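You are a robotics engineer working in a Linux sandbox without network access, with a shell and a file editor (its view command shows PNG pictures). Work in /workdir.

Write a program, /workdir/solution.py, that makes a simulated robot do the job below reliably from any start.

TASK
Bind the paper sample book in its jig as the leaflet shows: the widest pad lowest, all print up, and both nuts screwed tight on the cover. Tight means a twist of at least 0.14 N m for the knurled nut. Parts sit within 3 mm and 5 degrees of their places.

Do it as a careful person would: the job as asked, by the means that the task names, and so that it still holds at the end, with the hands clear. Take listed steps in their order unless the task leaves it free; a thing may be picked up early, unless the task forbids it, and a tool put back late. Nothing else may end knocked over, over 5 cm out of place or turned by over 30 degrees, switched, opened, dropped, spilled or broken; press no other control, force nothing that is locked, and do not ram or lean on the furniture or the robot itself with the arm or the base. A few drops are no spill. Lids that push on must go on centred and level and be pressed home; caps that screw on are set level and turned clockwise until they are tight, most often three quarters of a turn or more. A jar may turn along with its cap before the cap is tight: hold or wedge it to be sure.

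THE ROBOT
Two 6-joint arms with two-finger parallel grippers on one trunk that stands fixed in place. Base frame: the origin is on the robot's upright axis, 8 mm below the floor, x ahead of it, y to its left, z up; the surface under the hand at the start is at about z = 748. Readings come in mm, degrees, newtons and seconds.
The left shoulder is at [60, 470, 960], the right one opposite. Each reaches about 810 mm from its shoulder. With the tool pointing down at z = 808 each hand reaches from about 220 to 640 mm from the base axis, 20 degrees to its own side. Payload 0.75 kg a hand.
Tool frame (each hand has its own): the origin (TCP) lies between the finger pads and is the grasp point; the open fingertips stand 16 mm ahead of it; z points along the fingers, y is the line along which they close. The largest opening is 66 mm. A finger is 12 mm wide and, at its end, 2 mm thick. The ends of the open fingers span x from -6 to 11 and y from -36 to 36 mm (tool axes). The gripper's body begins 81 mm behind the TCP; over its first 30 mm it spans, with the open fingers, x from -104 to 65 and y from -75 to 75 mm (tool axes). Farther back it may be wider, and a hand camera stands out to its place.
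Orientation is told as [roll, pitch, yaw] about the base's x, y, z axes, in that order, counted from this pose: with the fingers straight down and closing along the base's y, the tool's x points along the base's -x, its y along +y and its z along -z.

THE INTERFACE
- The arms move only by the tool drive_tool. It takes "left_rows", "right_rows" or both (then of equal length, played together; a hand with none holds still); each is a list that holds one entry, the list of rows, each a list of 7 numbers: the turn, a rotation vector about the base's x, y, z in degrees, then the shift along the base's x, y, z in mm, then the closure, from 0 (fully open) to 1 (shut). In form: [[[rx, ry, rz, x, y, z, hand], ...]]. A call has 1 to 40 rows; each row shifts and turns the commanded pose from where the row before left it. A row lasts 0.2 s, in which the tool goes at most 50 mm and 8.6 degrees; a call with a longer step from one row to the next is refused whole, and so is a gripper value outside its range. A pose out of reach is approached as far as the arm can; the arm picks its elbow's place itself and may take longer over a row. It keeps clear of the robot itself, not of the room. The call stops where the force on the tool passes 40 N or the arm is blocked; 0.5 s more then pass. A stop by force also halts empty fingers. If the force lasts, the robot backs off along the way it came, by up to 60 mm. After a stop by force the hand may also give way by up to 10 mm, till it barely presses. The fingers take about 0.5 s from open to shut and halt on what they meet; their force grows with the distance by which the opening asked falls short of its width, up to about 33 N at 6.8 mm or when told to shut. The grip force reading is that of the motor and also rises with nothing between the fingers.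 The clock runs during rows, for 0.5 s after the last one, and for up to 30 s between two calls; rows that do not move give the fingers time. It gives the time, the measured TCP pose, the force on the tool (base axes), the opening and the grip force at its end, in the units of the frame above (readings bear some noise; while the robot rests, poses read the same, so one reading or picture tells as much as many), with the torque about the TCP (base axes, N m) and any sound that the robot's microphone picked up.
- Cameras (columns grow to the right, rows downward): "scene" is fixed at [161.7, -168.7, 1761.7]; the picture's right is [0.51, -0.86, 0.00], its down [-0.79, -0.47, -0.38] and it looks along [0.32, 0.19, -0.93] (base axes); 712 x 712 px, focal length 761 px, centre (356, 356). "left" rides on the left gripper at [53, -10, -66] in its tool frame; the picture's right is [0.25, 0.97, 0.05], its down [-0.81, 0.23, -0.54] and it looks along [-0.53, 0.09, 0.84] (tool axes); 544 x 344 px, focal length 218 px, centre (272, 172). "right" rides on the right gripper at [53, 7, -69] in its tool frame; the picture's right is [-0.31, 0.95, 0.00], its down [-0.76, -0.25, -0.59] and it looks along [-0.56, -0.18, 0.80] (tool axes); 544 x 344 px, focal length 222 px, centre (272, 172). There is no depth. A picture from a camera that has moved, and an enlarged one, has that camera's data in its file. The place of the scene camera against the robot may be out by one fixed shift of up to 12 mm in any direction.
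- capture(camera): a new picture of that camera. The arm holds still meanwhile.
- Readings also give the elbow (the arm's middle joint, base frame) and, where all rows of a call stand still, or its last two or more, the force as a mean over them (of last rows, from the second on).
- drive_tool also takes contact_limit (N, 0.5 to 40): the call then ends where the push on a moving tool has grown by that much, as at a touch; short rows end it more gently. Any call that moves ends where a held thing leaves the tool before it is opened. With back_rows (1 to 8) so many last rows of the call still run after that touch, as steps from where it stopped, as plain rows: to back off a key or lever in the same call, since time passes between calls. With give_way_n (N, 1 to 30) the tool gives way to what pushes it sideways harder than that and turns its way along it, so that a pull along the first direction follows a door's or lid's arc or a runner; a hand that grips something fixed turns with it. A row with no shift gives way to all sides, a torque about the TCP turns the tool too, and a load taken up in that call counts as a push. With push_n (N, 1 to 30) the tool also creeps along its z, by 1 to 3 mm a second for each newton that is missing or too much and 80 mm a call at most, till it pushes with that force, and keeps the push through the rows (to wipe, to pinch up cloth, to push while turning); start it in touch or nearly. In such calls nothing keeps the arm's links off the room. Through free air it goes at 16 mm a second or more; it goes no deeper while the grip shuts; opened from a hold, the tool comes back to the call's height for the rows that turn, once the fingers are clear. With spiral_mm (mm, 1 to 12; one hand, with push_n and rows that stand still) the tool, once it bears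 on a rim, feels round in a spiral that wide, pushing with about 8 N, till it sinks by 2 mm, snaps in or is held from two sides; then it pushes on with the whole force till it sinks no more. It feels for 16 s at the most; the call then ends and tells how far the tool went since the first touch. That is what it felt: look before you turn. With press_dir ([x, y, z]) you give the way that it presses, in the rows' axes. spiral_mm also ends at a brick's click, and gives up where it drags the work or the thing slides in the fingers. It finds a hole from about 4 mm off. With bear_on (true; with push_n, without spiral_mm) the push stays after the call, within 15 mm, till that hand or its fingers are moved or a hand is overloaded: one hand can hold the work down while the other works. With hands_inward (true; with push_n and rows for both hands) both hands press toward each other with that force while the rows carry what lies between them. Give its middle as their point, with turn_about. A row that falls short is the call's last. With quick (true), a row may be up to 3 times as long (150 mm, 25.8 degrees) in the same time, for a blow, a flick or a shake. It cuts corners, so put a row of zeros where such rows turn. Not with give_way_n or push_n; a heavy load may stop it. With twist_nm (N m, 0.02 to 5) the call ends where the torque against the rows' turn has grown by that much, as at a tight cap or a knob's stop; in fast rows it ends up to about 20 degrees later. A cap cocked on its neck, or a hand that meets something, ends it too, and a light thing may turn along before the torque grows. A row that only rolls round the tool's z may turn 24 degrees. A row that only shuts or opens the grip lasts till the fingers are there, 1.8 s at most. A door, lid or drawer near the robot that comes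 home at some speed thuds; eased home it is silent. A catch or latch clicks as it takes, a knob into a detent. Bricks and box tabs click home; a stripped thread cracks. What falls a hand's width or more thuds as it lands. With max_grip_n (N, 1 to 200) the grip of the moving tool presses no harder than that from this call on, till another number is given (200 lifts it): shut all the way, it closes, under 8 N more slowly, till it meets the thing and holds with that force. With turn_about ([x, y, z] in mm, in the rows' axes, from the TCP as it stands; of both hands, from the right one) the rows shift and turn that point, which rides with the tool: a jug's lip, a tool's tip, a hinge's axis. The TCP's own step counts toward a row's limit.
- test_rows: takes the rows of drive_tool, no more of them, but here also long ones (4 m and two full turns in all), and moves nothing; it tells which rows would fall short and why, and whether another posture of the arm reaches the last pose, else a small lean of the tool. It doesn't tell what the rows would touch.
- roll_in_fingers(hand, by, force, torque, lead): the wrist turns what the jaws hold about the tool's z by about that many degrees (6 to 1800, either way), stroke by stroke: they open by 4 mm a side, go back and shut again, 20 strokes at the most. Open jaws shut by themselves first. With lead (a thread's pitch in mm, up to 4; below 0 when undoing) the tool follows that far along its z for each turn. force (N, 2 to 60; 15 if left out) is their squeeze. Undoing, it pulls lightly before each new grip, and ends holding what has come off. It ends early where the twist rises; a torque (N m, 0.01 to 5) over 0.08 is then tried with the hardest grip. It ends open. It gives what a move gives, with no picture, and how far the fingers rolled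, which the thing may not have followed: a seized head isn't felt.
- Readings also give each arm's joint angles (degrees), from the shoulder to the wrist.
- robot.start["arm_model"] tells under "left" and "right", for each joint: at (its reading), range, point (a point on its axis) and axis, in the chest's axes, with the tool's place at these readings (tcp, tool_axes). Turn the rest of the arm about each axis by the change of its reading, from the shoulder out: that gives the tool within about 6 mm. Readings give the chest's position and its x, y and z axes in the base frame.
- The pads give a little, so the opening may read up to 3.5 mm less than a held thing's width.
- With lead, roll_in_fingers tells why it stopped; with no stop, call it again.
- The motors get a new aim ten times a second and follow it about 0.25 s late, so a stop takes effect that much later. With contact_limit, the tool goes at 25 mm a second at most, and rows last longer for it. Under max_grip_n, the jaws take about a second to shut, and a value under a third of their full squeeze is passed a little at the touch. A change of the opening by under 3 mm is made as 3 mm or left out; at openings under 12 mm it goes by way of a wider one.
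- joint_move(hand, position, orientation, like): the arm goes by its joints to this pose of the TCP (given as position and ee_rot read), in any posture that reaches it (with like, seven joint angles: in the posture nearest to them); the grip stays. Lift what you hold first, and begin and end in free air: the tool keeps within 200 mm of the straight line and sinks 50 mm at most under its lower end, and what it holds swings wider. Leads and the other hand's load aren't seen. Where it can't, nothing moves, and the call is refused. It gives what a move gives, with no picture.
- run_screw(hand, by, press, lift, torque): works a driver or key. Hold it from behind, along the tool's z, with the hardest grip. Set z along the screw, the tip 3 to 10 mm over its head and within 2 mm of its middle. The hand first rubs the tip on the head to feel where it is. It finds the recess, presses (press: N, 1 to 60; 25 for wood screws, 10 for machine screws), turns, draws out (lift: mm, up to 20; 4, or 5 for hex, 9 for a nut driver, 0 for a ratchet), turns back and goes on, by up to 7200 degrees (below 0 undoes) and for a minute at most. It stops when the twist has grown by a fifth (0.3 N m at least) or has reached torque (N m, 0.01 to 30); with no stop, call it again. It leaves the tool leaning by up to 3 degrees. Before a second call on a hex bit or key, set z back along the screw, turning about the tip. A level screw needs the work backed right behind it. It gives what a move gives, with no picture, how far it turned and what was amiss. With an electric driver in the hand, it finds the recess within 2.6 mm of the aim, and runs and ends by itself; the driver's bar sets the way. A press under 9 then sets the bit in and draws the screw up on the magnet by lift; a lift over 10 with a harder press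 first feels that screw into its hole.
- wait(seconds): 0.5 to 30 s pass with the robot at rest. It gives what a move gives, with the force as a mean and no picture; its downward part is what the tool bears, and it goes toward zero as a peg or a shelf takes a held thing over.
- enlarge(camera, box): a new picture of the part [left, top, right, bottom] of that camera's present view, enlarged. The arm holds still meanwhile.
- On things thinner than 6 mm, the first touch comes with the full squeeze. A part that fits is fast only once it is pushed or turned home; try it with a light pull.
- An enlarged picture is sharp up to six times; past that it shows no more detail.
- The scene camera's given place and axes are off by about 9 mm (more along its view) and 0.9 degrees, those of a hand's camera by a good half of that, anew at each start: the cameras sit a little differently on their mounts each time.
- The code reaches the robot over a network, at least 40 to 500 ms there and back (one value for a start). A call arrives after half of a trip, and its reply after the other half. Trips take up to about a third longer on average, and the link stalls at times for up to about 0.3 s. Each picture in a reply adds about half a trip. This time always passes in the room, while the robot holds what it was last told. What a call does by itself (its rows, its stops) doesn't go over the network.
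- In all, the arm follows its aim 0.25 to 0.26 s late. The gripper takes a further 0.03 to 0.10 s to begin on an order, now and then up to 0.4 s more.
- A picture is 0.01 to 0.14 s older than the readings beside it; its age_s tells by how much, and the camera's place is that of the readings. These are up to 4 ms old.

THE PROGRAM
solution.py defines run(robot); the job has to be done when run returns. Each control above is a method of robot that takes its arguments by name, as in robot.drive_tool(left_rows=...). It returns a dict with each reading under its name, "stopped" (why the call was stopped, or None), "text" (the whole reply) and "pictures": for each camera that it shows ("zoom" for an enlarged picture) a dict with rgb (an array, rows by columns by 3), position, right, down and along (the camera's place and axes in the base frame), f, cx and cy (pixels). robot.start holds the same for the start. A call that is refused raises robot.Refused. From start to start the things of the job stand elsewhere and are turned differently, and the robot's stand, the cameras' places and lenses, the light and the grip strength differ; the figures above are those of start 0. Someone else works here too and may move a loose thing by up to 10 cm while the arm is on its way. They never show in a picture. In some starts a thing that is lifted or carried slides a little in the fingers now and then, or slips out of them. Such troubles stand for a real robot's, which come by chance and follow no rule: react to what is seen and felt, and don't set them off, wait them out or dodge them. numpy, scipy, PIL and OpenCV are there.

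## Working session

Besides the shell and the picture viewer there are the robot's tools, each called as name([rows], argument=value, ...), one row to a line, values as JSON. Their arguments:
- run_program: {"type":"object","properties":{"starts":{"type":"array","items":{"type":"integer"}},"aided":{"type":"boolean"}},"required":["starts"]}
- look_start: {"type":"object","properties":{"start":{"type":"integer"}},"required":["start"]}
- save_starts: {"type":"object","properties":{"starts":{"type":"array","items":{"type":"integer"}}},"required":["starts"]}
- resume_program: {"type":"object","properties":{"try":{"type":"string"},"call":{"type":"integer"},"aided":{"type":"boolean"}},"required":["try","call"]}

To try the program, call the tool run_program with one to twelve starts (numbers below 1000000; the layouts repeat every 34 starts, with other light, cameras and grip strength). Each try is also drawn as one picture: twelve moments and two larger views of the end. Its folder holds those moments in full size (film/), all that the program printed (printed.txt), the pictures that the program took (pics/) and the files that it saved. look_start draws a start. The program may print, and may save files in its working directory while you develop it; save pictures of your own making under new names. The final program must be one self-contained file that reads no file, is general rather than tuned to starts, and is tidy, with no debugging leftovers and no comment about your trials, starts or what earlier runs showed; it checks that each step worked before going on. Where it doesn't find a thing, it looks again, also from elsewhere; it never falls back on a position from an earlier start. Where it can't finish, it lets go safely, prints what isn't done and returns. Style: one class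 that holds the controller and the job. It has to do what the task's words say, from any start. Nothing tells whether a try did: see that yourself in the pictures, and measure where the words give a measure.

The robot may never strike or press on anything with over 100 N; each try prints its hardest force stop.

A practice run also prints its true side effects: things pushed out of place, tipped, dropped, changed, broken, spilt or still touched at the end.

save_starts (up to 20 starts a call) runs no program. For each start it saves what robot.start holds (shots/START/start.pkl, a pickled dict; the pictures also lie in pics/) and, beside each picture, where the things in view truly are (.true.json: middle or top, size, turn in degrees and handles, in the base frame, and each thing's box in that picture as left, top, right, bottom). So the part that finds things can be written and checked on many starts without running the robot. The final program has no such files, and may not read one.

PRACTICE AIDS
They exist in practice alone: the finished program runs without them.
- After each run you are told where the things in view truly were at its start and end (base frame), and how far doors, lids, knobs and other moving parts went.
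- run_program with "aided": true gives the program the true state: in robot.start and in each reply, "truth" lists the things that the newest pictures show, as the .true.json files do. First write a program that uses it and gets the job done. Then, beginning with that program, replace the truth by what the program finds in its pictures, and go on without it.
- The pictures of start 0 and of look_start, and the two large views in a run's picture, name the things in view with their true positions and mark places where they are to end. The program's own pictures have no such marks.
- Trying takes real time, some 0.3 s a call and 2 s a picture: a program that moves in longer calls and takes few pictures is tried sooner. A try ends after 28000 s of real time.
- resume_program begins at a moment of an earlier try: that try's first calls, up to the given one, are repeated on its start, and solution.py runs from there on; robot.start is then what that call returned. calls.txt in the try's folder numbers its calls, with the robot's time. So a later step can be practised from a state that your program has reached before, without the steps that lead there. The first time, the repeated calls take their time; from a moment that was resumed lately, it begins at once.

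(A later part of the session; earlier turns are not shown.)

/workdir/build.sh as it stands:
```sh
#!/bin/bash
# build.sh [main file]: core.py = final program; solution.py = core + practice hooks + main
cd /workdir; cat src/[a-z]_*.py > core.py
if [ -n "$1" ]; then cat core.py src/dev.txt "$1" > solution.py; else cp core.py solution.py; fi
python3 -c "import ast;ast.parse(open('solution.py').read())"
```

```bash
cd /workdir && cat src/f_pick.py
```

```text
    # ---- Finding and picking up ----

    def find(self, kind, near):
        """Measures the pose of a loose thing; of two nuts, the one nearer to a place."""
        for count, offset in zip((3, 5, 9), (*SURVEY_OFFSETS, None)):
            places = [(norm(place[:3, 3] - near) / 3000 - min(score, 0.7), place)
                      for score, place in self.spot(kind, count=count) if score > FAINT[kind]]
            for _, place in sorted(places, key=COST):
                found = self.inspect(kind, place)
                if found is not None:
                    return found
            if offset is not None:
                self.survey(offset)
        raise RuntimeError(f"the {NAMES[kind]} was not found")

    def inspect(self, kind, place):
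        """Looks at a place from two sides; gives the thing's pose if it is there or close by."""
        arm = self.onlooker(place[:3, 3])
        for _ in range(3):
            if not self.visit(arm, apply(place, self.outline(kind)), 250):
                return None
            self.chart(self.look(arm))
            before, (here, around) = place, (self.spot(kind, place[:3, 3], reach)[0] for reach in (15, 130))
            score, place = around if here[0] < 0.7 * around[0] else here
            if score < FAINT[kind]:
                return None
            if norm(place[:3, 3] - before[:3, 3]) > 30:
                continue
            points = apply(place @ pose(6 * Z), self.outline(kind))
            views = [self.look(arm, points, 16)]
            self.visit(arm, points, 190, unlike=views)
            views.append(self.look(arm, points, 24))
            views = [(view, self.camera(view)) for view in views]
            found = self.measure(kind, place, views)
            if found.share > 0.6:
                blank = kind != "brass" and not self.shows_print(kind, found.pose, views)
                return found.pose @ self.overturned(kind) if blank else found.pose
        return None

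    def measure(self, kind, place, views):
        """Fits a thing that lies near a place, maybe raised or tilted, and either way round."""
        if kind == "brass":
            return self.measure_nut(place, views)
        lies = [(0, 0, 0), (12, 0, 0), (12, 0, 10), (12, 0, -10)]
        if self.by_the_book(apply(place, self.outline(kind))).any():
            lies += product((18, 30, 42), (-20, 0, 20), range(-30, 31, 15))
        guesses = [place @ pose(Z * rise, (roll, pitch, 0)) for rise, roll, pitch in lies]
        rough = max((self.fit(self.model(kind, holes=False), guess, (10, 10, 10, 8, 8, 5), views, (10, 7, 4, 2, 1))
                     for guess in guesses), key=lambda found: found.hits)
        return max((self.fit(self.model(kind), rough.pose @ turned(Z, yaw), (2,) * 6, views, (1.5, 1))
                    for yaw in (0, 180)), key=lambda found: found.hits)

    def shows_print(self, kind, place, views):
        """Whether a view shows a part's face much rougher where its print belongs than along its back edge."""
        def roughness(view, camera, y):
            strip = grid(np.arange(-30, 30, 0.5), (y - 1, y, y + 1), SIZES[kind][2:]).reshape(-1, 3, 3) * self.scale
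            shades = self.sample(view.rgb, self.pixels(view, apply(inv(camera) @ place, strip))).mean((1, 2))
            return np.percentile(np.abs(shades[8:] - shades[:-8]), 70)

        back = SIZES[kind][1] / 2 - TEXT_INSET
        line = TITLE_Y if kind == "dark" else -back
        return any(roughness(*view, line) > 2 * min(roughness(*view, back), 3.5) + 1 for view in views)

    def measure_nut(self, place, views):
        """Fits a nut that stands near a place, on its hub or its head, or lies there on its side."""
        fits, middle = [], self.nut_middle()
        for _ in range(2):
            for tilt, yaw in [(0, 0), (180, 0), *product((NUT_LEAN, 90), range(0, 360, 20))]:
                rest, lying = self.resting(tilt), tilt % 180 > 0
                guess = place @ turned(Z, yaw) @ pose(-X * apply(rest, middle)[0]) @ rest
                doubt = (8, 8, 8, 20 if lying else 1, 1, 0.01)
                found = self.fit(self.nut_edges, guess, doubt, views, (8, 5, 3, 1.5, 1))
                if not lying or self.shows_flank(found.pose, views):
                    fits.append(found)
            best = max(fits, key=lambda found: found.share)
            place = pose((*apply(best.pose, middle)[:2], self.table))
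        return best

    def shows_flank(self, nut, views):
        """Whether the views show the knurl's stripes on the near side of a nut's head, and brass where its hub is."""
        def near_side(view, camera, middle, radius):
            ring = apply(inv(camera) @ nut, self.circle_edges(middle, radius * self.scale, 0, 72)[:, 0])
            ring = np.roll(ring, 10 - norm(ring, axis=1).argmin(), 0)[:21]
            return self.tint(self.sample(view.rgb, self.pixels(view, ring)))

        heads = np.array([near_side(*view, self.nut_middle(), SIZES["brass"][0] / 2) for view in views])
        hubs = np.array([near_side(*view, 1.5 * Z, NUT_HUB) for view in views])
        return np.median(np.abs(np.diff(heads[..., 2])), 1).max() > 0.1 and np.median(hubs[..., 1], 1).min() > 0.3

    @staticmethod
    def grasp(kind, yaw, lean, along):
        """The tool's pose in a thing's frame; a lean sends the wrist toward the tool's -x."""
        height = {"brass": 7.0, "dark": 0.5}.get(kind, 2.0) + abs(lean) / 15
        return turned(Z, yaw) @ pose((along, 0, height), X * 180) @ turned(Y, lean) @ pose(-FINGERTIP)

    def grasps(self, kind):
        """The ways to hold a thing, each with its own cost."""
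        choices = product((0,), np.arange(-45, 46, 2.5), (0,)) if kind == "brass" else product(
            (0, 180), range(-35, 41, 5), range(-63, 64, 9))
        return [(((lean - 12) / 40) ** 2 + (along / 45) ** 2, self.grasp(kind, yaw, lean, along))
                for yaw, lean, along in choices]

    def stance(self, arm, tool, opening=None):
        """The cost of coming down to a pose of the tool; with an opening, the fingers have to miss the book."""
        cost = self.strain(arm, tool)
        gap = min(self.clearance(apply(tool, BODY))) if cost < np.inf else 0
        if gap > 2 and opening is not None and norm((tool - self.jig)[:2, 3]) < 220:
            gap = min(gap, self.finger_gap(tool, opening))
        return max(cost, self.strain(arm, pose(50 * Z) @ tool)) + np.exp(1 - gap / 6) if gap > 2 else np.inf

    def misgiving(self, tool):
        """How often a pose like this one has failed."""
        return sum(norm(apply(tool - other, -HAND * Z)) < 25 for other in self.missed)

    def bareness(self, points, kind):
        """How bare of other things than this kind the table is at these points."""
        tints = self.sample(self.map, ((points[..., :2] - MAP_ORIGIN) / MAP_CELL)[..., ::-1], cv2.INTER_NEAREST)
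        return np.maximum(self.likeness(tints, "table"), self.likeness(tints, kind) * (kind != "brass"))

    def effort(self, arm, kind, grasp, place, on_book=False):
        """The least cost of holding a thing at a place, and the pose of the thing for it."""
        best, half = (np.inf, place), SIZES[kind][1] * self.scale / 2
        for yaw in range(0, 360, YAW_STEP if kind == "brass" else 360):
            thing = place @ turned(Z, yaw)
            if self.solve(arm, thing @ grasp)[2] < (SEAT_ELBOW if on_book else JOINT_LOW[2]):
                continue
            cost = self.stance(arm, thing @ grasp, None if on_book else 2 * half + 12)
            if cost < best[0] and not on_book:
                beside = grid((-8, 0, 8), np.outer((-1, 1), half + np.array([4, 8, 12])).ravel(), (0,)) + FINGERTIP
                cost += 4 * (1 - self.bareness(apply(thing @ grasp, beside), kind).mean())
            best = min(best, (cost + self.misgiving(thing @ grasp), thing), key=COST)
        return best

    def options(self, kind, place, on_book=False):
        """Each grasp of each arm, with its cost for a thing at this place."""
        return [Record(arm=arm, grasp=grasp, cost=own / 2 + cost, place=thing)
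                for arm, (own, grasp) in product(self.arms, self.grasps(kind))
                for cost, thing in [self.effort(arm, kind, grasp, place, on_book)]]

    def by_the_book(self, points):
        """Whether points lie on the jig, or so close behind it that a hand would have to lean over the book."""
        x, y, _ = apply(inv(self.jig), points).T / self.scale
        return (np.abs(x) < PLATE[0] / 2) & (-PLATE[1] / 2 < y) & (y < np.where(np.abs(x) < 95, 120, PLATE[1] / 2))

    def free_places(self, kind):
        """Costs and poses at which a thing can be laid down and taken anew, the barest first."""
        places, chance = [], np.random.default_rng(0)
        spans = (np.linspace(-half, half, 15) for half in np.array(SIZES[kind][:2]) * self.scale / 2 + 12)
        footprint, facing = grid(*spans, (0,)), to_vector(self.jig)[5]
        yaws = (0,) if kind == "brass" else range(0, 360, 30)
        for x, y, yaw in product(range(240, 660, 20), range(-400, 401, 25), yaws):
            place = pose((x, y, self.table), Z * (facing + yaw))
            points = apply(place, footprint)
            if self.by_the_book(points).any() or apply(inv(self.jig), points)[:, 1].min() < -TABLE_FRONT - 10:
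                continue
            covered = np.mean(self.bareness(points, kind) < 0.3)
            if covered < (0.02 if kind == "brass" else 0.4) and self.back_gap(points).min() > 0:
                places.append((12 * covered + chance.random() / 2, place))
        return sorted(places, key=COST)

    def plan(self, kind, place, seat):
        """A grasp that takes a thing to its seat, or else one and the place where it changes grip."""
        starts, ends = self.options(kind, place), self.options(kind, seat, True)
        start, end = min(zip(starts, ends), key=lambda pair: pair[0].cost + pair[1].cost)
        best = Record(cost=start.cost + end.cost, take=start, goal=end.place, direct=True)
        starts, ends = ([option for arm in self.arms for option in sorted(
            (option for option in options if option.arm is arm and option.cost < np.inf),
            key=lambda option: option.cost)[:20:3 if kind == "brass" else 1]] for options in (starts, ends))
        if not ends:
            raise RuntimeError(f"no hand can bring the {NAMES[kind]} to the posts")
        least = REGRASP_COST + sum(min((option.cost for option in options), default=np.inf)
                                   for options in (starts, ends))
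        for own, stop in self.free_places(kind) if least < best.cost else ():
            if least + own + 0.2 > best.cost:
                break
            cost, start, goal = min(((option.cost + cost, option, goal) for option in starts
                                     for cost, goal in [self.effort(option.arm, kind, option.grasp, stop)]),
                                    key=COST)
            cost += REGRASP_COST + own
            if cost < best.cost:
                cost += min(option.cost + self.effort(option.arm, kind, option.grasp, stop)[0] for option in ends)
            if cost < best.cost:
                best = Record(cost=cost, take=start, goal=goal, direct=False)
        return best

    def nut_middle(self):
        """The middle of a nut's head in its own frame."""
        return Z * (SIZES["brass"][2] - NUT_HEAD / 2) * self.scale

    def resting(self, tilt):
        """The pose of a nut that lies on the origin with its axis tilted toward x."""
        radius, _, top = np.multiply(SIZES["brass"], (0.5, 0.5, 1))
        profile = np.array([(NUT_HUB, 0, 0), (radius, 0, top - NUT_HEAD), (radius, 0, top)]) * self.scale
        return pose(-Z * apply(turned(Y, tilt), profile)[:, 2].min(), Y * tilt)

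    def plan_righting(self, nut):
        """A grasp of a toppled nut, and the pose nearest to upright in which that hand can lay it down."""
        tilt, heading = np.degrees([np.arccos(nut[2, 2]), np.arctan2(nut[1, 2], nut[0, 2])])
        middle = self.nut_middle()
        tip = np.maximum(apply(nut, middle) - 3 * Z, (-np.inf, -np.inf, self.table + 6))
        choices = []
        for arm, yaw, lean, flip in product(self.arms, range(0, 360, 15) if tilt > 160 else (heading,),
                                            np.arange(-45, 48, 2.5), (0, 180)):
            place = pose(apply(nut, middle), Z * yaw) @ turned(Y, tilt) @ pose(-middle)
            tool = pose(tip, Z * yaw) @ turned(Y, lean) @ turned(Z, flip) @ turned(X, 180) @ pose(-FINGERTIP)
            left = tilt - lean - RELEASE_LEAN
            rest = max(left, 90 * np.ceil(max(left - 15, 0) / 90))
            cost = self.stance(arm, tool, SIZES["brass"][1] + 12) + rest / 15 + (lean / 60) ** 2 + self.misgiving(tool)
            choices.append(Record(cost=cost, arm=arm, place=place, grasp=inv(place) @ tool, rest=self.resting(rest)))
        return min(choices, key=lambda choice: choice.cost)

    def draws(self, arm, kind, place):
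        """Where shut fingers can hook a thing, their shift, and where that leaves it.

        A part is swung in by one end, unless the book is in the way: then it goes along the book.
        """
        middle, half = place[:3, 3], np.array(SIZES[kind][:2]) * self.scale / 2
        inward = unit((arm.shoulder - middle) * (1, 1, 0))
        ways = [inward] if kind == "brass" else []
        if self.by_the_book(middle):
            along = unit((self.jig if kind == "brass" else place)[:3, 0] * (1, 1, 0))
            ways.append(along * np.sign(along @ (middle - self.jig[:3, 3])))
        if ways:
            return [(middle - way * (half[0] + 9), pose(DRAW * way), pose(DRAW * way) @ place) for way in ways]
        side = np.sign(inward @ place[:3, 1])
        pull = pose(DRAW * side * place[:3, 1] * (1, 1, 0))
        return [(apply(place, (end * (half[0] - 20), -side * (half[1] + 9), 0)), pull,
                 place @ pose(-X * end * half[0] / 2, Z * 20 * side * end) @ pose(X * end * half[0] / 2))
                for end in (-1, 1)]

    def draw_nearer(self, kind, place):
        """Hooks the shut fingers behind a thing that no hand can take, and draws it toward where one can."""
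        choices = []
        for arm in self.arms:
            for hook, pull, after in self.draws(arm, kind, place):
                covered = 1 - self.bareness(apply(after, self.outline(kind)), kind).mean()
                own = min(5, *(option.cost for option in self.options(kind, after)))
                own += 6 * covered if covered < 0.6 else np.inf
                for yaw, lean in product(range(0, 360, 15), range(-40, 41, 5)):
                    tool = pose(hook) @ self.grasp(kind, yaw, lean, 0)
                    cost = self.stance(arm, tool, 0) + self.stance(arm, pull @ tool, 0)
                    choices.append((own + cost + (lean / 40) ** 2, arm, tool, pull))
        cost, arm, tool, pull = min(choices, key=COST)
        if cost == np.inf:
            raise RuntimeError(f"the {NAMES[kind]} cannot be reached")
        arm.closure = 1.0
        self.travel(arm, pose(45 * Z) @ tool, 60.0)
        self.line(arm, pose(22 * Z) @ tool)
        self.lower(arm, tool, 5.0, TOUCH)
        for step in range(9):
            goal = pose(pull[:3, 3] * step / 9) @ tool
            self.nudge(arm, goal, pull[:3, 3] / 9 + Z * np.clip((goal - self.tool(arm))[2, 3] / 2, -1, 1))
        self.line(arm, pose(45 * Z - pull[:3, 3] / 9) @ self.tool(arm))

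    def glance(self, arm, kind, place, doubt, reaches):
        """The pose of a thing as a hand sees it from close above, or None if it is not at this place."""
        view = self.look(arm, apply(place, self.outline(kind)), 24)
        found = self.fit(self.model(kind), place, self.freedom(kind) * doubt, [(view, self.camera(view))], reaches)
        return found.pose if found.share > 0.5 else None

    def grip(self, kind, take):
        """Shuts the fingers on a thing; tells whether it is between them."""
        arm, place, grasp = take.arm, take.place, take.grasp
        width = SIZES[kind][1] * self.scale
        arm.closure = 0.0
        self.travel(arm, pose(50 * Z) @ place @ grasp, 60.0)
        for height, opening, reaches in ((50, FULL_OPENING, (7, 4, 2, 1)), (22, width + 12, (3, 1.5, 0.9))):
            arm.closure = max(0.0, 1 - opening / FULL_OPENING)
            self.line(arm, pose(height * Z) @ place @ grasp)
            place = self.glance(arm, kind, place, (4, 4, 1, 1, 1, 2), reaches)
            if place is None:
                return False
        if self.lower(arm, place @ grasp, 5.0, 8.0) < -2:
            self.line(arm, pose(7 * Z) @ place @ grasp)
            self.lower(arm, pose(0.5 * Z) @ place @ grasp, 2.0, 8.0)
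        self.relax(arm)
        self.spread(arm, 0)
        arm.held = Record(kind=kind, pose=inv(self.tool(arm)) @ place)
        arm.held.pose[1, 3] = 0
        if not self.holds(arm):
            self.missed.append(place @ grasp)
            self.let_go(arm)
        return arm.held is not None

    def pick(self, kind, take):
        """Takes a thing up; tells whether it is in the hand."""
        arm = take.arm
        if not self.grip(kind, take):
            return False
        start = self.tool(arm)
        self.line(arm, pose(40 * Z) @ start)
        if self.holds(arm) and self.measure_held(arm):
            self.wipe(kind, take.place)
            return True
        if self.holds(arm):
            self.missed.append(start)
            self.line(arm, pose(3 * Z) @ start)
        self.let_go(arm)
        return False

    @staticmethod
    def freedom(kind):
        """A nut's turn about its own axis does not show."""
        return np.array([1, 1, 1, 1, 1, 0.001 if kind == "brass" else 1])

    def holds(self, arm, kind=None):
        """Whether the fingers stand as far apart as the thing is wide, less what their pads give."""
        return abs(arm.opening + 1.1 - SIZES[kind or arm.held.kind][1] * self.scale) < 3

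    def measure_held(self, arm, slack=0.0):
        """Measures how the thing sits in the fingers, ignoring a change within the slack; tells whether that worked."""
        held = arm.held
        view, finest = self.look(arm, apply(self.tool(arm) @ held.pose, self.outline(held.kind)), 24), 0.5
        if held.kind == "brass":
            view, finest = self.unmasked(view), 1.0
        doubt = self.freedom(held.kind) * (5, 1, 3, 3, 5, 1)
        found = max((self.fit(self.model(held.kind), held.pose, doubt, [(view, arm.mount @ arm.mount_error)], reaches)
                     for reaches in ((2, 1, finest), (10, 6, 3, 1.5, 1, finest))), key=lambda found: found.hits)
        if found.share > 0.45 and norm(to_vector(inv(held.pose) @ found.pose) / (1, 1, 1, 3, 3, 3)) > slack:
            held.pose = found.pose
        return found.share > 0.45

    def let_go(self, arm):
        self.relax(arm)
        self.spread(arm, SIZES[arm.held.kind][1] * self.scale + 12)
        arm.held = None
        self.line(arm, pose(45 * Z) @ self.tool(arm))

    def lay_down(self, arm, place):
        """Lays the held thing down, unless something stops the hand well short of that; tells which."""
        if self.travel(arm, pose(30 * Z) @ place @ inv(arm.held.pose), CARRY_HEIGHT):
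            self.measure_held(arm)
        goal = place @ inv(arm.held.pose)
        if self.holds(arm) and self.lower(arm, goal, 5.0) > (7 if arm.held.kind == "brass" else 20):
            self.missed.append(goal)
            self.line(arm, pose(40 * Z) @ self.tool(arm))
            return False
        self.let_go(arm)
        return True

    def set_aside(self, arm, rest=np.eye(4)):
        """Lays the held thing down, resting like this, where it is easy to take anew; gives its pose as seen."""
        kind, grasp = arm.held.kind, rest @ inv(arm.held.pose)
        for _ in range(3):
            if not self.holds(arm):
                self.let_go(arm)
                return None
            choices = [(own + cost + min(self.stance(arm, place @ turned(Z, 180) @ grasp), 2), place)
                       for own, stop in self.free_places(kind)[:250]
                       for cost, place in [self.effort(arm, kind, grasp, stop)]]
            cost, place = min(choices, key=COST, default=(np.inf, None))
            if cost < np.inf and self.lay_down(arm, place @ rest):
                return self.inspect(kind, place)
        raise RuntimeError(f"there is no place for the {NAMES[kind]}")

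    def plan_handover(self, kind, place):
        """A grasp near one end of a part, a pose of it in the air, and the other hand's grasp from the other face."""
        choices = []
        for (arm, other), along in product((self.arms, self.arms[::-1]), (-45, 45)):
            grasps = [pose(X * along) @ self.grasp(kind, yaw, lean, 0)
                      for yaw, lean in product((0, 180), range(-30, 31, 10))]
            takes = [(self.effort(arm, kind, grasp, place)[0] + grasp[2, 0] ** 2, grasp) for grasp in grasps]
            for spin in range(0, 360, 30):
                air = pose(MEETING + Z * self.table, X * 90 * arm.side) @ turned(Z, spin)
                give, grasp = min(((cost + self.stance(arm, air @ grasp), grasp) for cost, grasp in takes), key=COST)
                get, second = min(((self.stance(other, air @ self.overturned(kind) @ grasp) + grasp[2, 0] ** 2, grasp)
                                   for grasp in grasps), key=COST)
                choices.append(Record(cost=give + get, arm=arm, place=place, grasp=grasp, air=air,
                                      other=other, second=second))
        return min(choices, key=lambda choice: choice.cost)

    def hand_over(self, giver, taker, grasp):
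        """Tries to take a part from the other hand by its far face; gives the arm that has it afterwards."""
        kind = giver.held.kind
        part = self.tool(giver) @ giver.held.pose @ self.overturned(kind)
        taker.closure, taker.parked = 0.0, False
        self.cross(taker, self.solve(taker, part @ pose(90 * Z) @ grasp), 90.0)
        for distance, reaches in ((50, (10, 7, 4, 2, 1)), (22, (3, 1.5, 0.9))):
            if part is not None:
                self.line(taker, part @ pose(distance * Z) @ grasp)
                part = self.glance(taker, kind, part, (4, 4, 4, 2, 2, 2), reaches)
        if part is not None:
            self.line(taker, part @ grasp)
            self.nudge(taker, part @ grasp, Z * (part @ grasp - self.tool(taker))[2, 3])
            self.spread(taker, 0)
            if self.holds(taker, kind):
                taker.held, giver.held = Record(kind=kind, pose=inv(self.tool(taker)) @ part), None
        holder, empty = (taker, giver) if taker.held else (giver, taker)
        self.spread(empty, FULL_OPENING)
        self.line(empty, pose(-70 * Y * empty.side) @ self.tool(empty))
        self.measure_held(holder)
        return holder

    def turn_over(self, kind, place):
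        """Passes a part from hand to hand and lays it down on its other face; gives its pose as seen.

        A part that lies too awkwardly for that is only moved.
        """
        plan = self.plan_handover(kind, place)
        take = plan if plan.cost < HARDEST else min(self.options(kind, place), key=lambda option: option.cost)
        arm = take.arm
        if take.cost > HARDEST:
            self.draw_nearer(kind, place)
        elif self.pick(kind, take):
            if take is plan and self.travel(arm, plan.air @ plan.grasp) and self.measure_held(arm):
                arm = self.hand_over(arm, plan.other, plan.second)
            return self.set_aside(arm)
        return self.inspect(kind, place)

    def fetch(self, kind, seat, place=None):
        """Gets a thing into a hand that can bring it to its seat; gives that arm and the seat's pose for it."""
        for _ in range(14):
            place = self.find(kind, seat[:3, 3]) if place is None else place
            if kind != "brass" and place[2, 2] < 0:
                place = self.turn_over(kind, place @ self.overturned(kind))
                continue
            toppled = kind == "brass" and place[2, 2] < 0.95
            plan = self.plan_righting(place) if toppled else self.plan(kind, place, seat)
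            if plan.cost > (HARDEST_RIGHTING if toppled else HARDEST):
                self.draw_nearer(kind, place)
                place = self.inspect(kind, place)
            elif not self.pick(kind, plan if toppled else plan.take):
                place = self.inspect(kind, place)
            elif toppled:
                place = self.set_aside(plan.arm, plan.rest)
            elif plan.direct:
                return plan.take.arm, plan.goal
            elif self.lay_down(plan.take.arm, plan.goal):
                place = self.inspect(kind, plan.goal)
            else:
                place = self.set_aside(plan.take.arm)
        raise RuntimeError(f"the {NAMES[kind]} could not be picked up")

    def clear_nuts(self):
        """Moves away the nuts that the growing stack would put out of reach."""
        for score, place in self.spot("brass", apply(self.jig, 100 * Y), 100, count=3):
            behind = apply(inv(self.jig), place[:3, 3])[1] > PLATE[1] * self.scale / 2
            if score > FAINT["brass"] and behind and self.by_the_book(place[:3, 3]):
                place = self.inspect("brass", place)
                if place is not None and self.by_the_book(place[:3, 3]):
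                    self.set_aside(self.fetch("brass", self.jig @ pose(90 * Z), place)[0])

    def wipe(self, kind, place):
        """Takes a thing off the map."""
        local = np.abs((self.cells - place[:2, 3]) @ place[:2, :2])
        self.map[(local < np.array(SIZES[kind][:2]) / 2 + 8).all(2) & (self.likeness(self.map, "wood") < 0.5)] = 0
```

```bash
cd /workdir && ./build.sh exp/full.py && cat exp/full.py | head -40 && cat summ.py | head -60
```

```text
def main(b): b.bind()
"""summ.py NNN : one line of events per run"""
import sys,glob,re
for d in sorted(glob.glob('/workdir/runs/%s_*'%sys.argv[1]),key=lambda d:int(d.split('start')[1])):
    try: L=open(d+'/log.txt').read().split('\n')
    except OSError: print(d,'no log'); continue
    o=[]; n0=0; turns=0; bad=0; pk=[]
    for l in L:
        m=re.match(r'\[(\d+) (\d+)s\] +(\w+)(.*)',l)
        if '!!' in l: o.append('!!'+l.split()[1])
        if 'Error' in l: o.append(l[:60])
        if not m: continue
        n,w,r=int(m[1]),m[3],m[4].split()
        if w=='PLAN': o.append('| '+r[0][:2]+' '+re.search(r'(left|right) lean (\S+)',l).expand(r'\1')[0]+re.search(r'lean (\S+)',l)[1]+('' if 'direct' in l else '*'))
        if w=='PICK':
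            n0=n
            if r[1]=='False': o.append('MISS@%d'%n)
        if w=='SLIDING' or w=='ENGAGED' and n>n0: o.append('e%d'%(n-n0)); n0=n
        if w=='ENGAGED' and r[0]!='True': o.append('LOST@%d'%n)
        if w in('ASIDE','FLIP','TAMP','RESEAT'): o.append('%s@%d'%(w,n))
        if w=='DRAWN': o.append('DRAWN@%d'%n)
        if w=='SLID': o.append('s%d'%(n-n0)); n0=n
        if w=='SEAT' and r[1]=='None': o.append('NOSEAT@%d'%n)
        if w=='survey' and len(o): o.append('SURVEY@%d'%n)
        if w=='TURN':
            turns+=1; T=[int(x) for x in l.split(' T ')[1].split('|')[0].split()] if ' T ' in l else []; bad+=not T; pk+=T
        if w=='FASTENED': o.append('t%d/%d pk%d OK'%(turns,bad,sorted(pk)[-3])); turns=bad=0; pk=[]
    print(d.split('start')[1],*o,*(['t%d/%d'%(turns,bad)] if turns else []),L[-2][:14])
```

run_program(starts=[334,303,234,235,236,237,238,239], aided=true)

```text
start 334: the program ran to its end; ended at 2687 s after 1635 calls; force stops 0; side effects: none; picture: runs/058_start334/film.png
truly, at the start (base frame, mm): sample pad middle [385.0, -240.0, 758.0], turned 124.0 degrees; sample pad middle [348.0, -34.0, 746.0], turned -75.0 degrees; sample pad middle [318.0, 158.0, 756.0], turned -87.0 degrees; sample pad middle [584.0, -380.0, 746.0], turned -89.0 degrees; front cover middle [491.0, 221.0, 756.0], turned -38.0 degrees; knurled nut middle [714.0, -249.0, 748.0], turned 166.0 degrees; knurled nut middle [575.0, 2.0, 748.0], turned 125.0 degrees; paper rest middle [431.0, -234.0, 747.0], turned -87.0 degrees; back board middle [469.0, 15.0, 776.0], turned -89.0 degrees; paper rest middle [444.0, 247.0, 748.0], turned -88.0 degrees
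truly, at the end (base frame, mm): sample pad middle [469.0, 14.0, 758.0], turned -89.0 degrees; sample pad middle [472.0, 14.0, 767.0], turned -89.0 degrees; sample pad middle [475.0, 15.0, 777.0], turned -90.0 degrees; sample pad middle [478.0, 14.0, 786.0], turned -90.0 degrees; front cover middle [480.0, 15.0, 793.0], turned -89.0 degrees; knurled nut middle [486.0, -39.0, 802.0], turned -109.0 degrees; knurled nut middle [485.0, 67.0, 802.0], turned -90.0 degrees; dinosaur skull middle [405.0, -602.0, 773.0], turned -124.0 degrees; rocket fin middle [257.0, 668.0, 768.0], turned -64.0 degrees; horn piece middle [346.0, -691.0, 778.0], turned -124.0 degrees; neck frill middle [436.0, -672.0, 791.0], turned -124.0 degrees; rocket fin middle [301.0, 689.0, 768.0], turned -64.0 degrees; rocket fin middle [345.0, 710.0, 768.0], turned -64.0 degrees; small leg frame middle [490.0, -707.0, 806.0], turned -124.0 degrees; fin holder middle [323.0, 699.0, 747.0], turned -64.0 degrees; rocket fin middle [389.0, 731.0, 768.0], turned -64.0 degrees
The right nut sits on the cover and bears 0.24 N m.
The left nut sits on the cover and bears 0.21 N m.
The book is bound and both nuts are tight.

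start 303: the program ran to its end; ended at 2238 s after 1455 calls; force stops 0; side effects: none; picture: runs/058_start303/film.png
truly, at the start (base frame, mm): sample pad middle [662.0, -430.0, 748.0], turned 34.0 degrees; sample pad middle [298.0, 213.0, 759.0], turned 93.0 degrees; sample pad middle [550.0, 114.0, 757.0], turned 98.0 degrees; sample pad middle [429.0, -281.0, 758.0], turned -168.0 degrees; front cover middle [432.0, 238.0, 756.0], turned 117.0 degrees; knurled nut middle [348.0, -116.0, 750.0], turned -39.0 degrees; knurled nut middle [534.0, -94.0, 750.0], turned -143.0 degrees; paper rest middle [408.0, 163.0, 749.0], turned -86.0 degrees; back board middle [431.0, -88.0, 779.0], turned -93.0 degrees; paper rest middle [407.0, -351.0, 749.0], turned -84.0 degrees; leaflet middle [685.0, -101.0, 878.0], turned -93.0 degrees
truly, at the end (base frame, mm): sample pad middle [431.0, -87.0, 760.0], turned -93.0 degrees; sample pad middle [434.0, -88.0, 770.0], turned -93.0 degrees; sample pad middle [437.0, -88.0, 779.0], turned -93.0 degrees; sample pad middle [440.0, -88.0, 789.0], turned -93.0 degrees; front cover middle [443.0, -89.0, 796.0], turned -93.0 degrees; knurled nut middle [451.0, -35.0, 805.0], turned -46.0 degrees; knurled nut middle [445.0, -143.0, 805.0], turned -102.0 degrees; rocket fin middle [321.0, 633.0, 770.0], turned -97.0 degrees; rocket fin middle [272.0, 639.0, 770.0], turned -97.0 degrees; large leg frame middle [452.0, -671.0, 808.0], turned -46.0 degrees; rocket fin middle [224.0, 645.0, 770.0], turned -97.0 degrees; small leg frame middle [410.0, -712.0, 802.0], turned -46.0 degrees; fin holder middle [297.0, 636.0, 749.0], turned -97.0 degrees; paper rest middle [407.0, -351.0, 749.0], turned -84.0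 degrees; neck frill middle [368.0, -754.0, 788.0], turned -46.0 degrees; dinosaur skull middle [300.0, -768.0, 772.0], turned -46.0 degrees
A move of the right arm fell short: stopped in row 12 (right hand): the held thing left the tool; the commanded pose is now the measured one.
The right nut sits on the cover and bears 0.30 N m.
The left nut sits on the cover and bears 0.26 N m.
The book is bound and both nuts are tight.

start 234: the program ran to its end; ended at 2736 s after 1766 calls; force stops 0; side effects: none; picture: runs/058_start234/film.png
truly, at the start (base frame, mm): sample pad middle [408.0, -199.0, 757.0], turned -147.0 degrees; sample pad middle [438.0, 207.0, 754.0], turned 118.0 degrees; sample pad middle [589.0, 273.0, 747.0], turned -8.0 degrees; sample pad middle [694.0, -337.0, 745.0], turned -27.0 degrees; front cover middle [430.0, -21.0, 742.0], turned 108.0 degrees; knurled nut middle [605.0, -70.0, 746.0], turned 167.0 degrees; knurled nut middle [540.0, -182.0, 746.0], turned -30.0 degrees; paper rest middle [431.0, -272.0, 746.0], turned -105.0 degrees; back board middle [542.0, -24.0, 774.0], turned -96.0 degrees; paper rest middle [515.0, 268.0, 745.0], turned -100.0 degrees
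truly, at the end (base frame, mm): sample pad middle [541.0, -24.0, 756.0], turned -96.0 degrees; sample pad middle [544.0, -24.0, 766.0], turned -96.0 degrees; sample pad middle [547.0, -24.0, 775.0], turned -96.0 degrees; sample pad middle [549.0, -24.0, 785.0], turned -95.0 degrees; front cover middle [552.0, -24.0, 791.0], turned -95.0 degrees; knurled nut middle [552.0, -78.0, 800.0], turned 85.0 degrees; knurled nut middle [563.0, 27.0, 800.0], turned -169.0 degrees; dinosaur skull middle [380.0, -587.0, 770.0], turned -99.0 degrees; neck frill middle [434.0, -635.0, 787.0], turned -99.0 degrees; small leg frame middle [495.0, -645.0, 802.0], turned -99.0 degrees; horn piece middle [363.0, -688.0, 775.0], turned -99.0 degrees; large leg frame middle [555.0, -655.0, 807.0], turned -99.0 degrees; leg holder middle [464.0, -640.0, 748.0], turned -99.0 degrees
A move of the right arm fell short: stopped in row 7 (right hand): the held thing left the tool; the commanded pose is now the measured one.
A move of the right arm fell short: stopped in row 29 (right hand): the held thing left the tool; the commanded pose is now the measured one.
The right nut sits on the cover and bears 0.30 N m.
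The left nut sits on the cover and bears 0.32 N m.
The book is bound and both nuts are tight.

start 235: the program ran to its end; ended at 2620 s after 1520 calls; force stops 0; side effects: none; picture: runs/058_start235/film.png
truly, at the start (base frame, mm): sample pad middle [662.0, -430.0, 748.0], turned 34.0 degrees; sample pad middle [298.0, 213.0, 759.0], turned 93.0 degrees; sample pad middle [550.0, 114.0, 757.0], turned 98.0 degrees; sample pad middle [429.0, -281.0, 758.0], turned -168.0 degrees; front cover middle [432.0, 237.0, 756.0], turned 117.0 degrees; knurled nut middle [348.0, -116.0, 750.0], turned -39.0 degrees; knurled nut middle [534.0, -94.0, 750.0], turned -143.0 degrees; back board middle [431.0, -88.0, 779.0], turned -93.0 degrees; paper rest middle [407.0, -351.0, 749.0], turned -84.0 degrees; paper rest middle [408.0, 163.0, 749.0], turned -86.0 degrees; leaflet middle [684.0, -101.0, 878.0], turned -93.0 degrees
truly, at the end (base frame, mm): sample pad middle [431.0, -87.0, 760.0], turned -93.0 degrees; sample pad middle [433.0, -87.0, 770.0], turned -93.0 degrees; sample pad middle [436.0, -87.0, 779.0], turned -93.0 degrees; sample pad middle [439.0, -88.0, 789.0], turned -93.0 degrees; front cover middle [442.0, -88.0, 796.0], turned -93.0 degrees; knurled nut middle [451.0, -34.0, 805.0], turned 176.0 degrees; knurled nut middle [445.0, -143.0, 805.0], turned -46.0 degrees; large leg frame middle [452.0, -671.0, 808.0], turned -46.0 degrees; small leg frame middle [410.0, -713.0, 802.0], turned -46.0 degrees; paper rest middle [407.0, -351.0, 749.0], turned -85.0 degrees; neck frill middle [368.0, -754.0, 788.0], turned -46.0 degrees; dinosaur skull middle [300.0, -768.0, 772.0], turned -46.0 degrees; leg holder middle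 [389.0, -733.0, 751.0], turned -46.0 degrees
The right nut sits on the cover and bears 0.30 N m.
The left nut sits on the cover and bears 0.27 N m.
The book is bound and both nuts are tight.

start 236: the program ran to its end; ended at 2231 s after 1360 calls; force stops 0; side effects: none; picture: runs/058_start236/film.png
truly, at the start (base frame, mm): sample pad middle [328.0, -91.0, 748.0], turned -70.0 degrees; sample pad middle [336.0, 105.0, 748.0], turned 39.0 degrees; sample pad middle [515.0, 161.0, 757.0], turned 110.0 degrees; sample pad middle [355.0, -378.0, 754.0], turned 107.0 degrees; front cover middle [600.0, 320.0, 745.0], turned 3.0 degrees; knurled nut middle [527.0, -336.0, 750.0], turned -19.0 degrees; knurled nut middle [533.0, -178.0, 750.0], turned 56.0 degrees; paper rest middle [459.0, 221.0, 748.0], turned -110.0 degrees; paper rest middle [377.0, -263.0, 748.0], turned -92.0 degrees; back board middle [449.0, -21.0, 778.0], turned -92.0 degrees; leaflet middle [681.0, -52.0, 868.0], turned -95.0 degrees
truly, at the end (base frame, mm): sample pad middle [449.0, -20.0, 759.0], turned -92.0 degrees; sample pad middle [452.0, -20.0, 769.0], turned -92.0 degrees; sample pad middle [455.0, -20.0, 779.0], turned -93.0 degrees; sample pad middle [458.0, -20.0, 789.0], turned -92.0 degrees; front cover middle [461.0, -20.0, 796.0], turned -92.0 degrees; knurled nut middle [464.0, -75.0, 805.0], turned 108.0 degrees; knurled nut middle [468.0, 34.0, 805.0], turned -31.0 degrees; small leg frame middle [430.0, -751.0, 805.0], turned -73.0 degrees; large leg frame middle [489.0, -733.0, 811.0], turned -73.0 degrees; dinosaur skull middle [300.0, -748.0, 773.0], turned -73.0 degrees; neck frill middle [370.0, -768.0, 790.0], turned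 -73.0 degrees; leg holder middle [400.0, -760.0, 751.0], turned -73.0 degrees; paper rest middle [377.0, -263.0, 748.0], turned -92.0 degrees
A move of the right arm fell short: stopped in row 6 (right hand): the held thing left the tool; the commanded pose is now the measured one.
The right nut sits on the cover and bears 0.27 N m.
The left nut sits on the cover and bears 0.32 N m.
The book is bound and both nuts are tight.

start 237: the program ran to its end; ended at 2304 s after 1433 calls; force stops 0; side effects: none; picture: runs/058_start237/film.png
truly, at the start (base frame, mm): sample pad middle [607.0, -248.0, 766.0], turned -55.0 degrees; sample pad middle [390.0, 125.0, 762.0], turned -10.0 degrees; sample pad middle [638.0, 325.0, 761.0], turned -149.0 degrees; sample pad middle [467.0, -316.0, 754.0], turned -121.0 degrees; front cover middle [595.0, 65.0, 751.0], turned -81.0 degrees; knurled nut middle [363.0, -135.0, 756.0], turned 2.0 degrees; knurled nut middle [341.0, -62.0, 756.0], turned -130.0 degrees; paper rest middle [492.0, 269.0, 756.0], turned -53.0 degrees; back board middle [507.0, -1.0, 783.0], turned -84.0 degrees; paper rest middle [524.0, -250.0, 756.0], turned -39.0 degrees
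truly, at the end (base frame, mm): sample pad middle [507.0, -1.0, 765.0], turned -85.0 degrees; sample pad middle [510.0, -1.0, 775.0], turned -85.0 degrees; sample pad middle [512.0, 0.0, 784.0], turned -84.0 degrees; sample pad middle [515.0, 0.0, 793.0], turned -85.0 degrees; front cover middle [518.0, 0.0, 800.0], turned -84.0 degrees; knurled nut middle [518.0, 52.0, 808.0], turned -101.0 degrees; knurled nut middle [528.0, -51.0, 808.0], turned -77.0 degrees; rocket fin middle [277.0, 636.0, 778.0], turned -87.0 degrees; rocket fin middle [329.0, 639.0, 778.0], turned -87.0 degrees; rocket fin middle [225.0, 633.0, 778.0], turned -87.0 degrees; rocket fin middle [381.0, 641.0, 778.0], turned -87.0 degrees; fin holder middle [303.0, 637.0, 756.0], turned -87.0 degrees; horn piece middle [474.0, -692.0, 783.0], turned -133.0 degrees; dinosaur skull middle [539.0, -621.0, 778.0], turned -133.0 degrees; neck frill middle [557.0, -687.0, 794.0], turned -133.0 degrees
The right nut sits on the cover and bears 0.28 N m.
The left nut sits on the cover and bears 0.29 N m.
The book is bound and both nuts are tight.

start 238: the program ran to its end; ended at 2140 s after 1344 calls; force stops 0; side effects: none; picture: runs/058_start238/film.png
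truly, at the start (base frame, mm): sample pad middle [497.0, -214.0, 753.0], turned 90.0 degrees; sample pad middle [338.0, 320.0, 764.0], turned 91.0 degrees; sample pad middle [687.0, 237.0, 753.0], turned -22.0 degrees; sample pad middle [299.0, -234.0, 761.0], turned 44.0 degrees; front cover middle [323.0, 0.0, 750.0], turned -59.0 degrees; knurled nut middle [586.0, -353.0, 755.0], turned 63.0 degrees; knurled nut middle [524.0, -75.0, 755.0], turned 2.0 degrees; back board middle [440.0, -24.0, 782.0], turned -96.0 degrees; paper rest middle [453.0, 254.0, 754.0], turned -87.0 degrees; paper rest middle [352.0, -262.0, 754.0], turned -96.0 degrees; leaflet middle [693.0, -48.0, 890.0], turned -96.0 degrees
truly, at the end (base frame, mm): sample pad middle [440.0, -23.0, 764.0], turned -96.0 degrees; sample pad middle [443.0, -24.0, 773.0], turned -96.0 degrees; sample pad middle [446.0, -24.0, 782.0], turned -96.0 degrees; sample pad middle [448.0, -24.0, 792.0], turned -96.0 degrees; front cover middle [451.0, -24.0, 798.0], turned -96.0 degrees; knurled nut middle [451.0, -76.0, 807.0], turned -23.0 degrees; knurled nut middle [461.0, 26.0, 807.0], turned 16.0 degrees; small leg frame middle [410.0, -647.0, 812.0], turned -68.0 degrees; large leg frame middle [469.0, -623.0, 818.0], turned -68.0 degrees; neck frill middle [351.0, -672.0, 797.0], turned -68.0 degrees; dinosaur skull middle [277.0, -659.0, 779.0], turned -68.0 degrees; leg holder middle [380.0, -660.0, 757.0], turned -68.0 degrees; horn piece middle [317.0, -757.0, 785.0], turned -68.0 degrees; paper rest middle [352.0, -261.0, 754.0], turned -96.0 degrees
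The right nut sits on the cover and bears 0.26 N m.
The left nut sits on the cover and bears 0.29 N m.
The book is bound and both nuts are tight.

start 239: the program ran to its end; ended at 2327 s after 1469 calls; force stops 0; side effects: none; picture: runs/058_start239/film.png
truly, at the start (base frame, mm): sample pad middle [332.0, -96.0, 740.0], turned 32.0 degrees; sample pad middle [327.0, 98.0, 748.0], turned 97.0 degrees; sample pad middle [545.0, 198.0, 753.0], turned 77.0 degrees; sample pad middle [519.0, -370.0, 740.0], turned 107.0 degrees; front cover middle [598.0, 215.0, 737.0], turned -91.0 degrees; knurled nut middle [520.0, -120.0, 742.0], turned 36.0 degrees; knurled nut middle [599.0, -284.0, 742.0], turned 79.0 degrees; paper rest middle [383.0, -284.0, 741.0], turned -92.0 degrees; back board middle [458.0, -42.0, 769.0], turned -92.0 degrees; paper rest middle [447.0, 204.0, 742.0], turned -92.0 degrees
truly, at the end (base frame, mm): sample pad middle [458.0, -42.0, 751.0], turned -93.0 degrees; sample pad middle [460.0, -42.0, 761.0], turned -93.0 degrees; sample pad middle [463.0, -42.0, 770.0], turned -93.0 degrees; sample pad middle [466.0, -42.0, 779.0], turned -92.0 degrees; front cover middle [468.0, -42.0, 786.0], turned -93.0 degrees; knurled nut middle [476.0, 8.0, 794.0], turned -150.0 degrees; knurled nut middle [471.0, -94.0, 794.0], turned -109.0 degrees; rocket fin middle [298.0, 593.0, 765.0], turned -71.0 degrees; rocket fin middle [348.0, 610.0, 765.0], turned -71.0 degrees; rocket fin middle [397.0, 627.0, 765.0], turned -71.0 degrees; small leg frame middle [383.0, -733.0, 793.0], turned -93.0 degrees; fin holder middle [373.0, 619.0, 742.0], turned -71.0 degrees; dinosaur skull middle [272.0, -692.0, 763.0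], turned -93.0 degrees; neck frill middle [327.0, -730.0, 779.0], turned -93.0 degrees; large leg frame middle [440.0, -736.0, 798.0], turned -93.0 degrees; rocket fin middle [447.0, 644.0, 765.0], turned -71.0 degrees
The right nut sits on the cover and bears 0.25 N m.
The left nut sits on the cover and bears 0.32 N m.
The book is bound and both nuts are tight.
```

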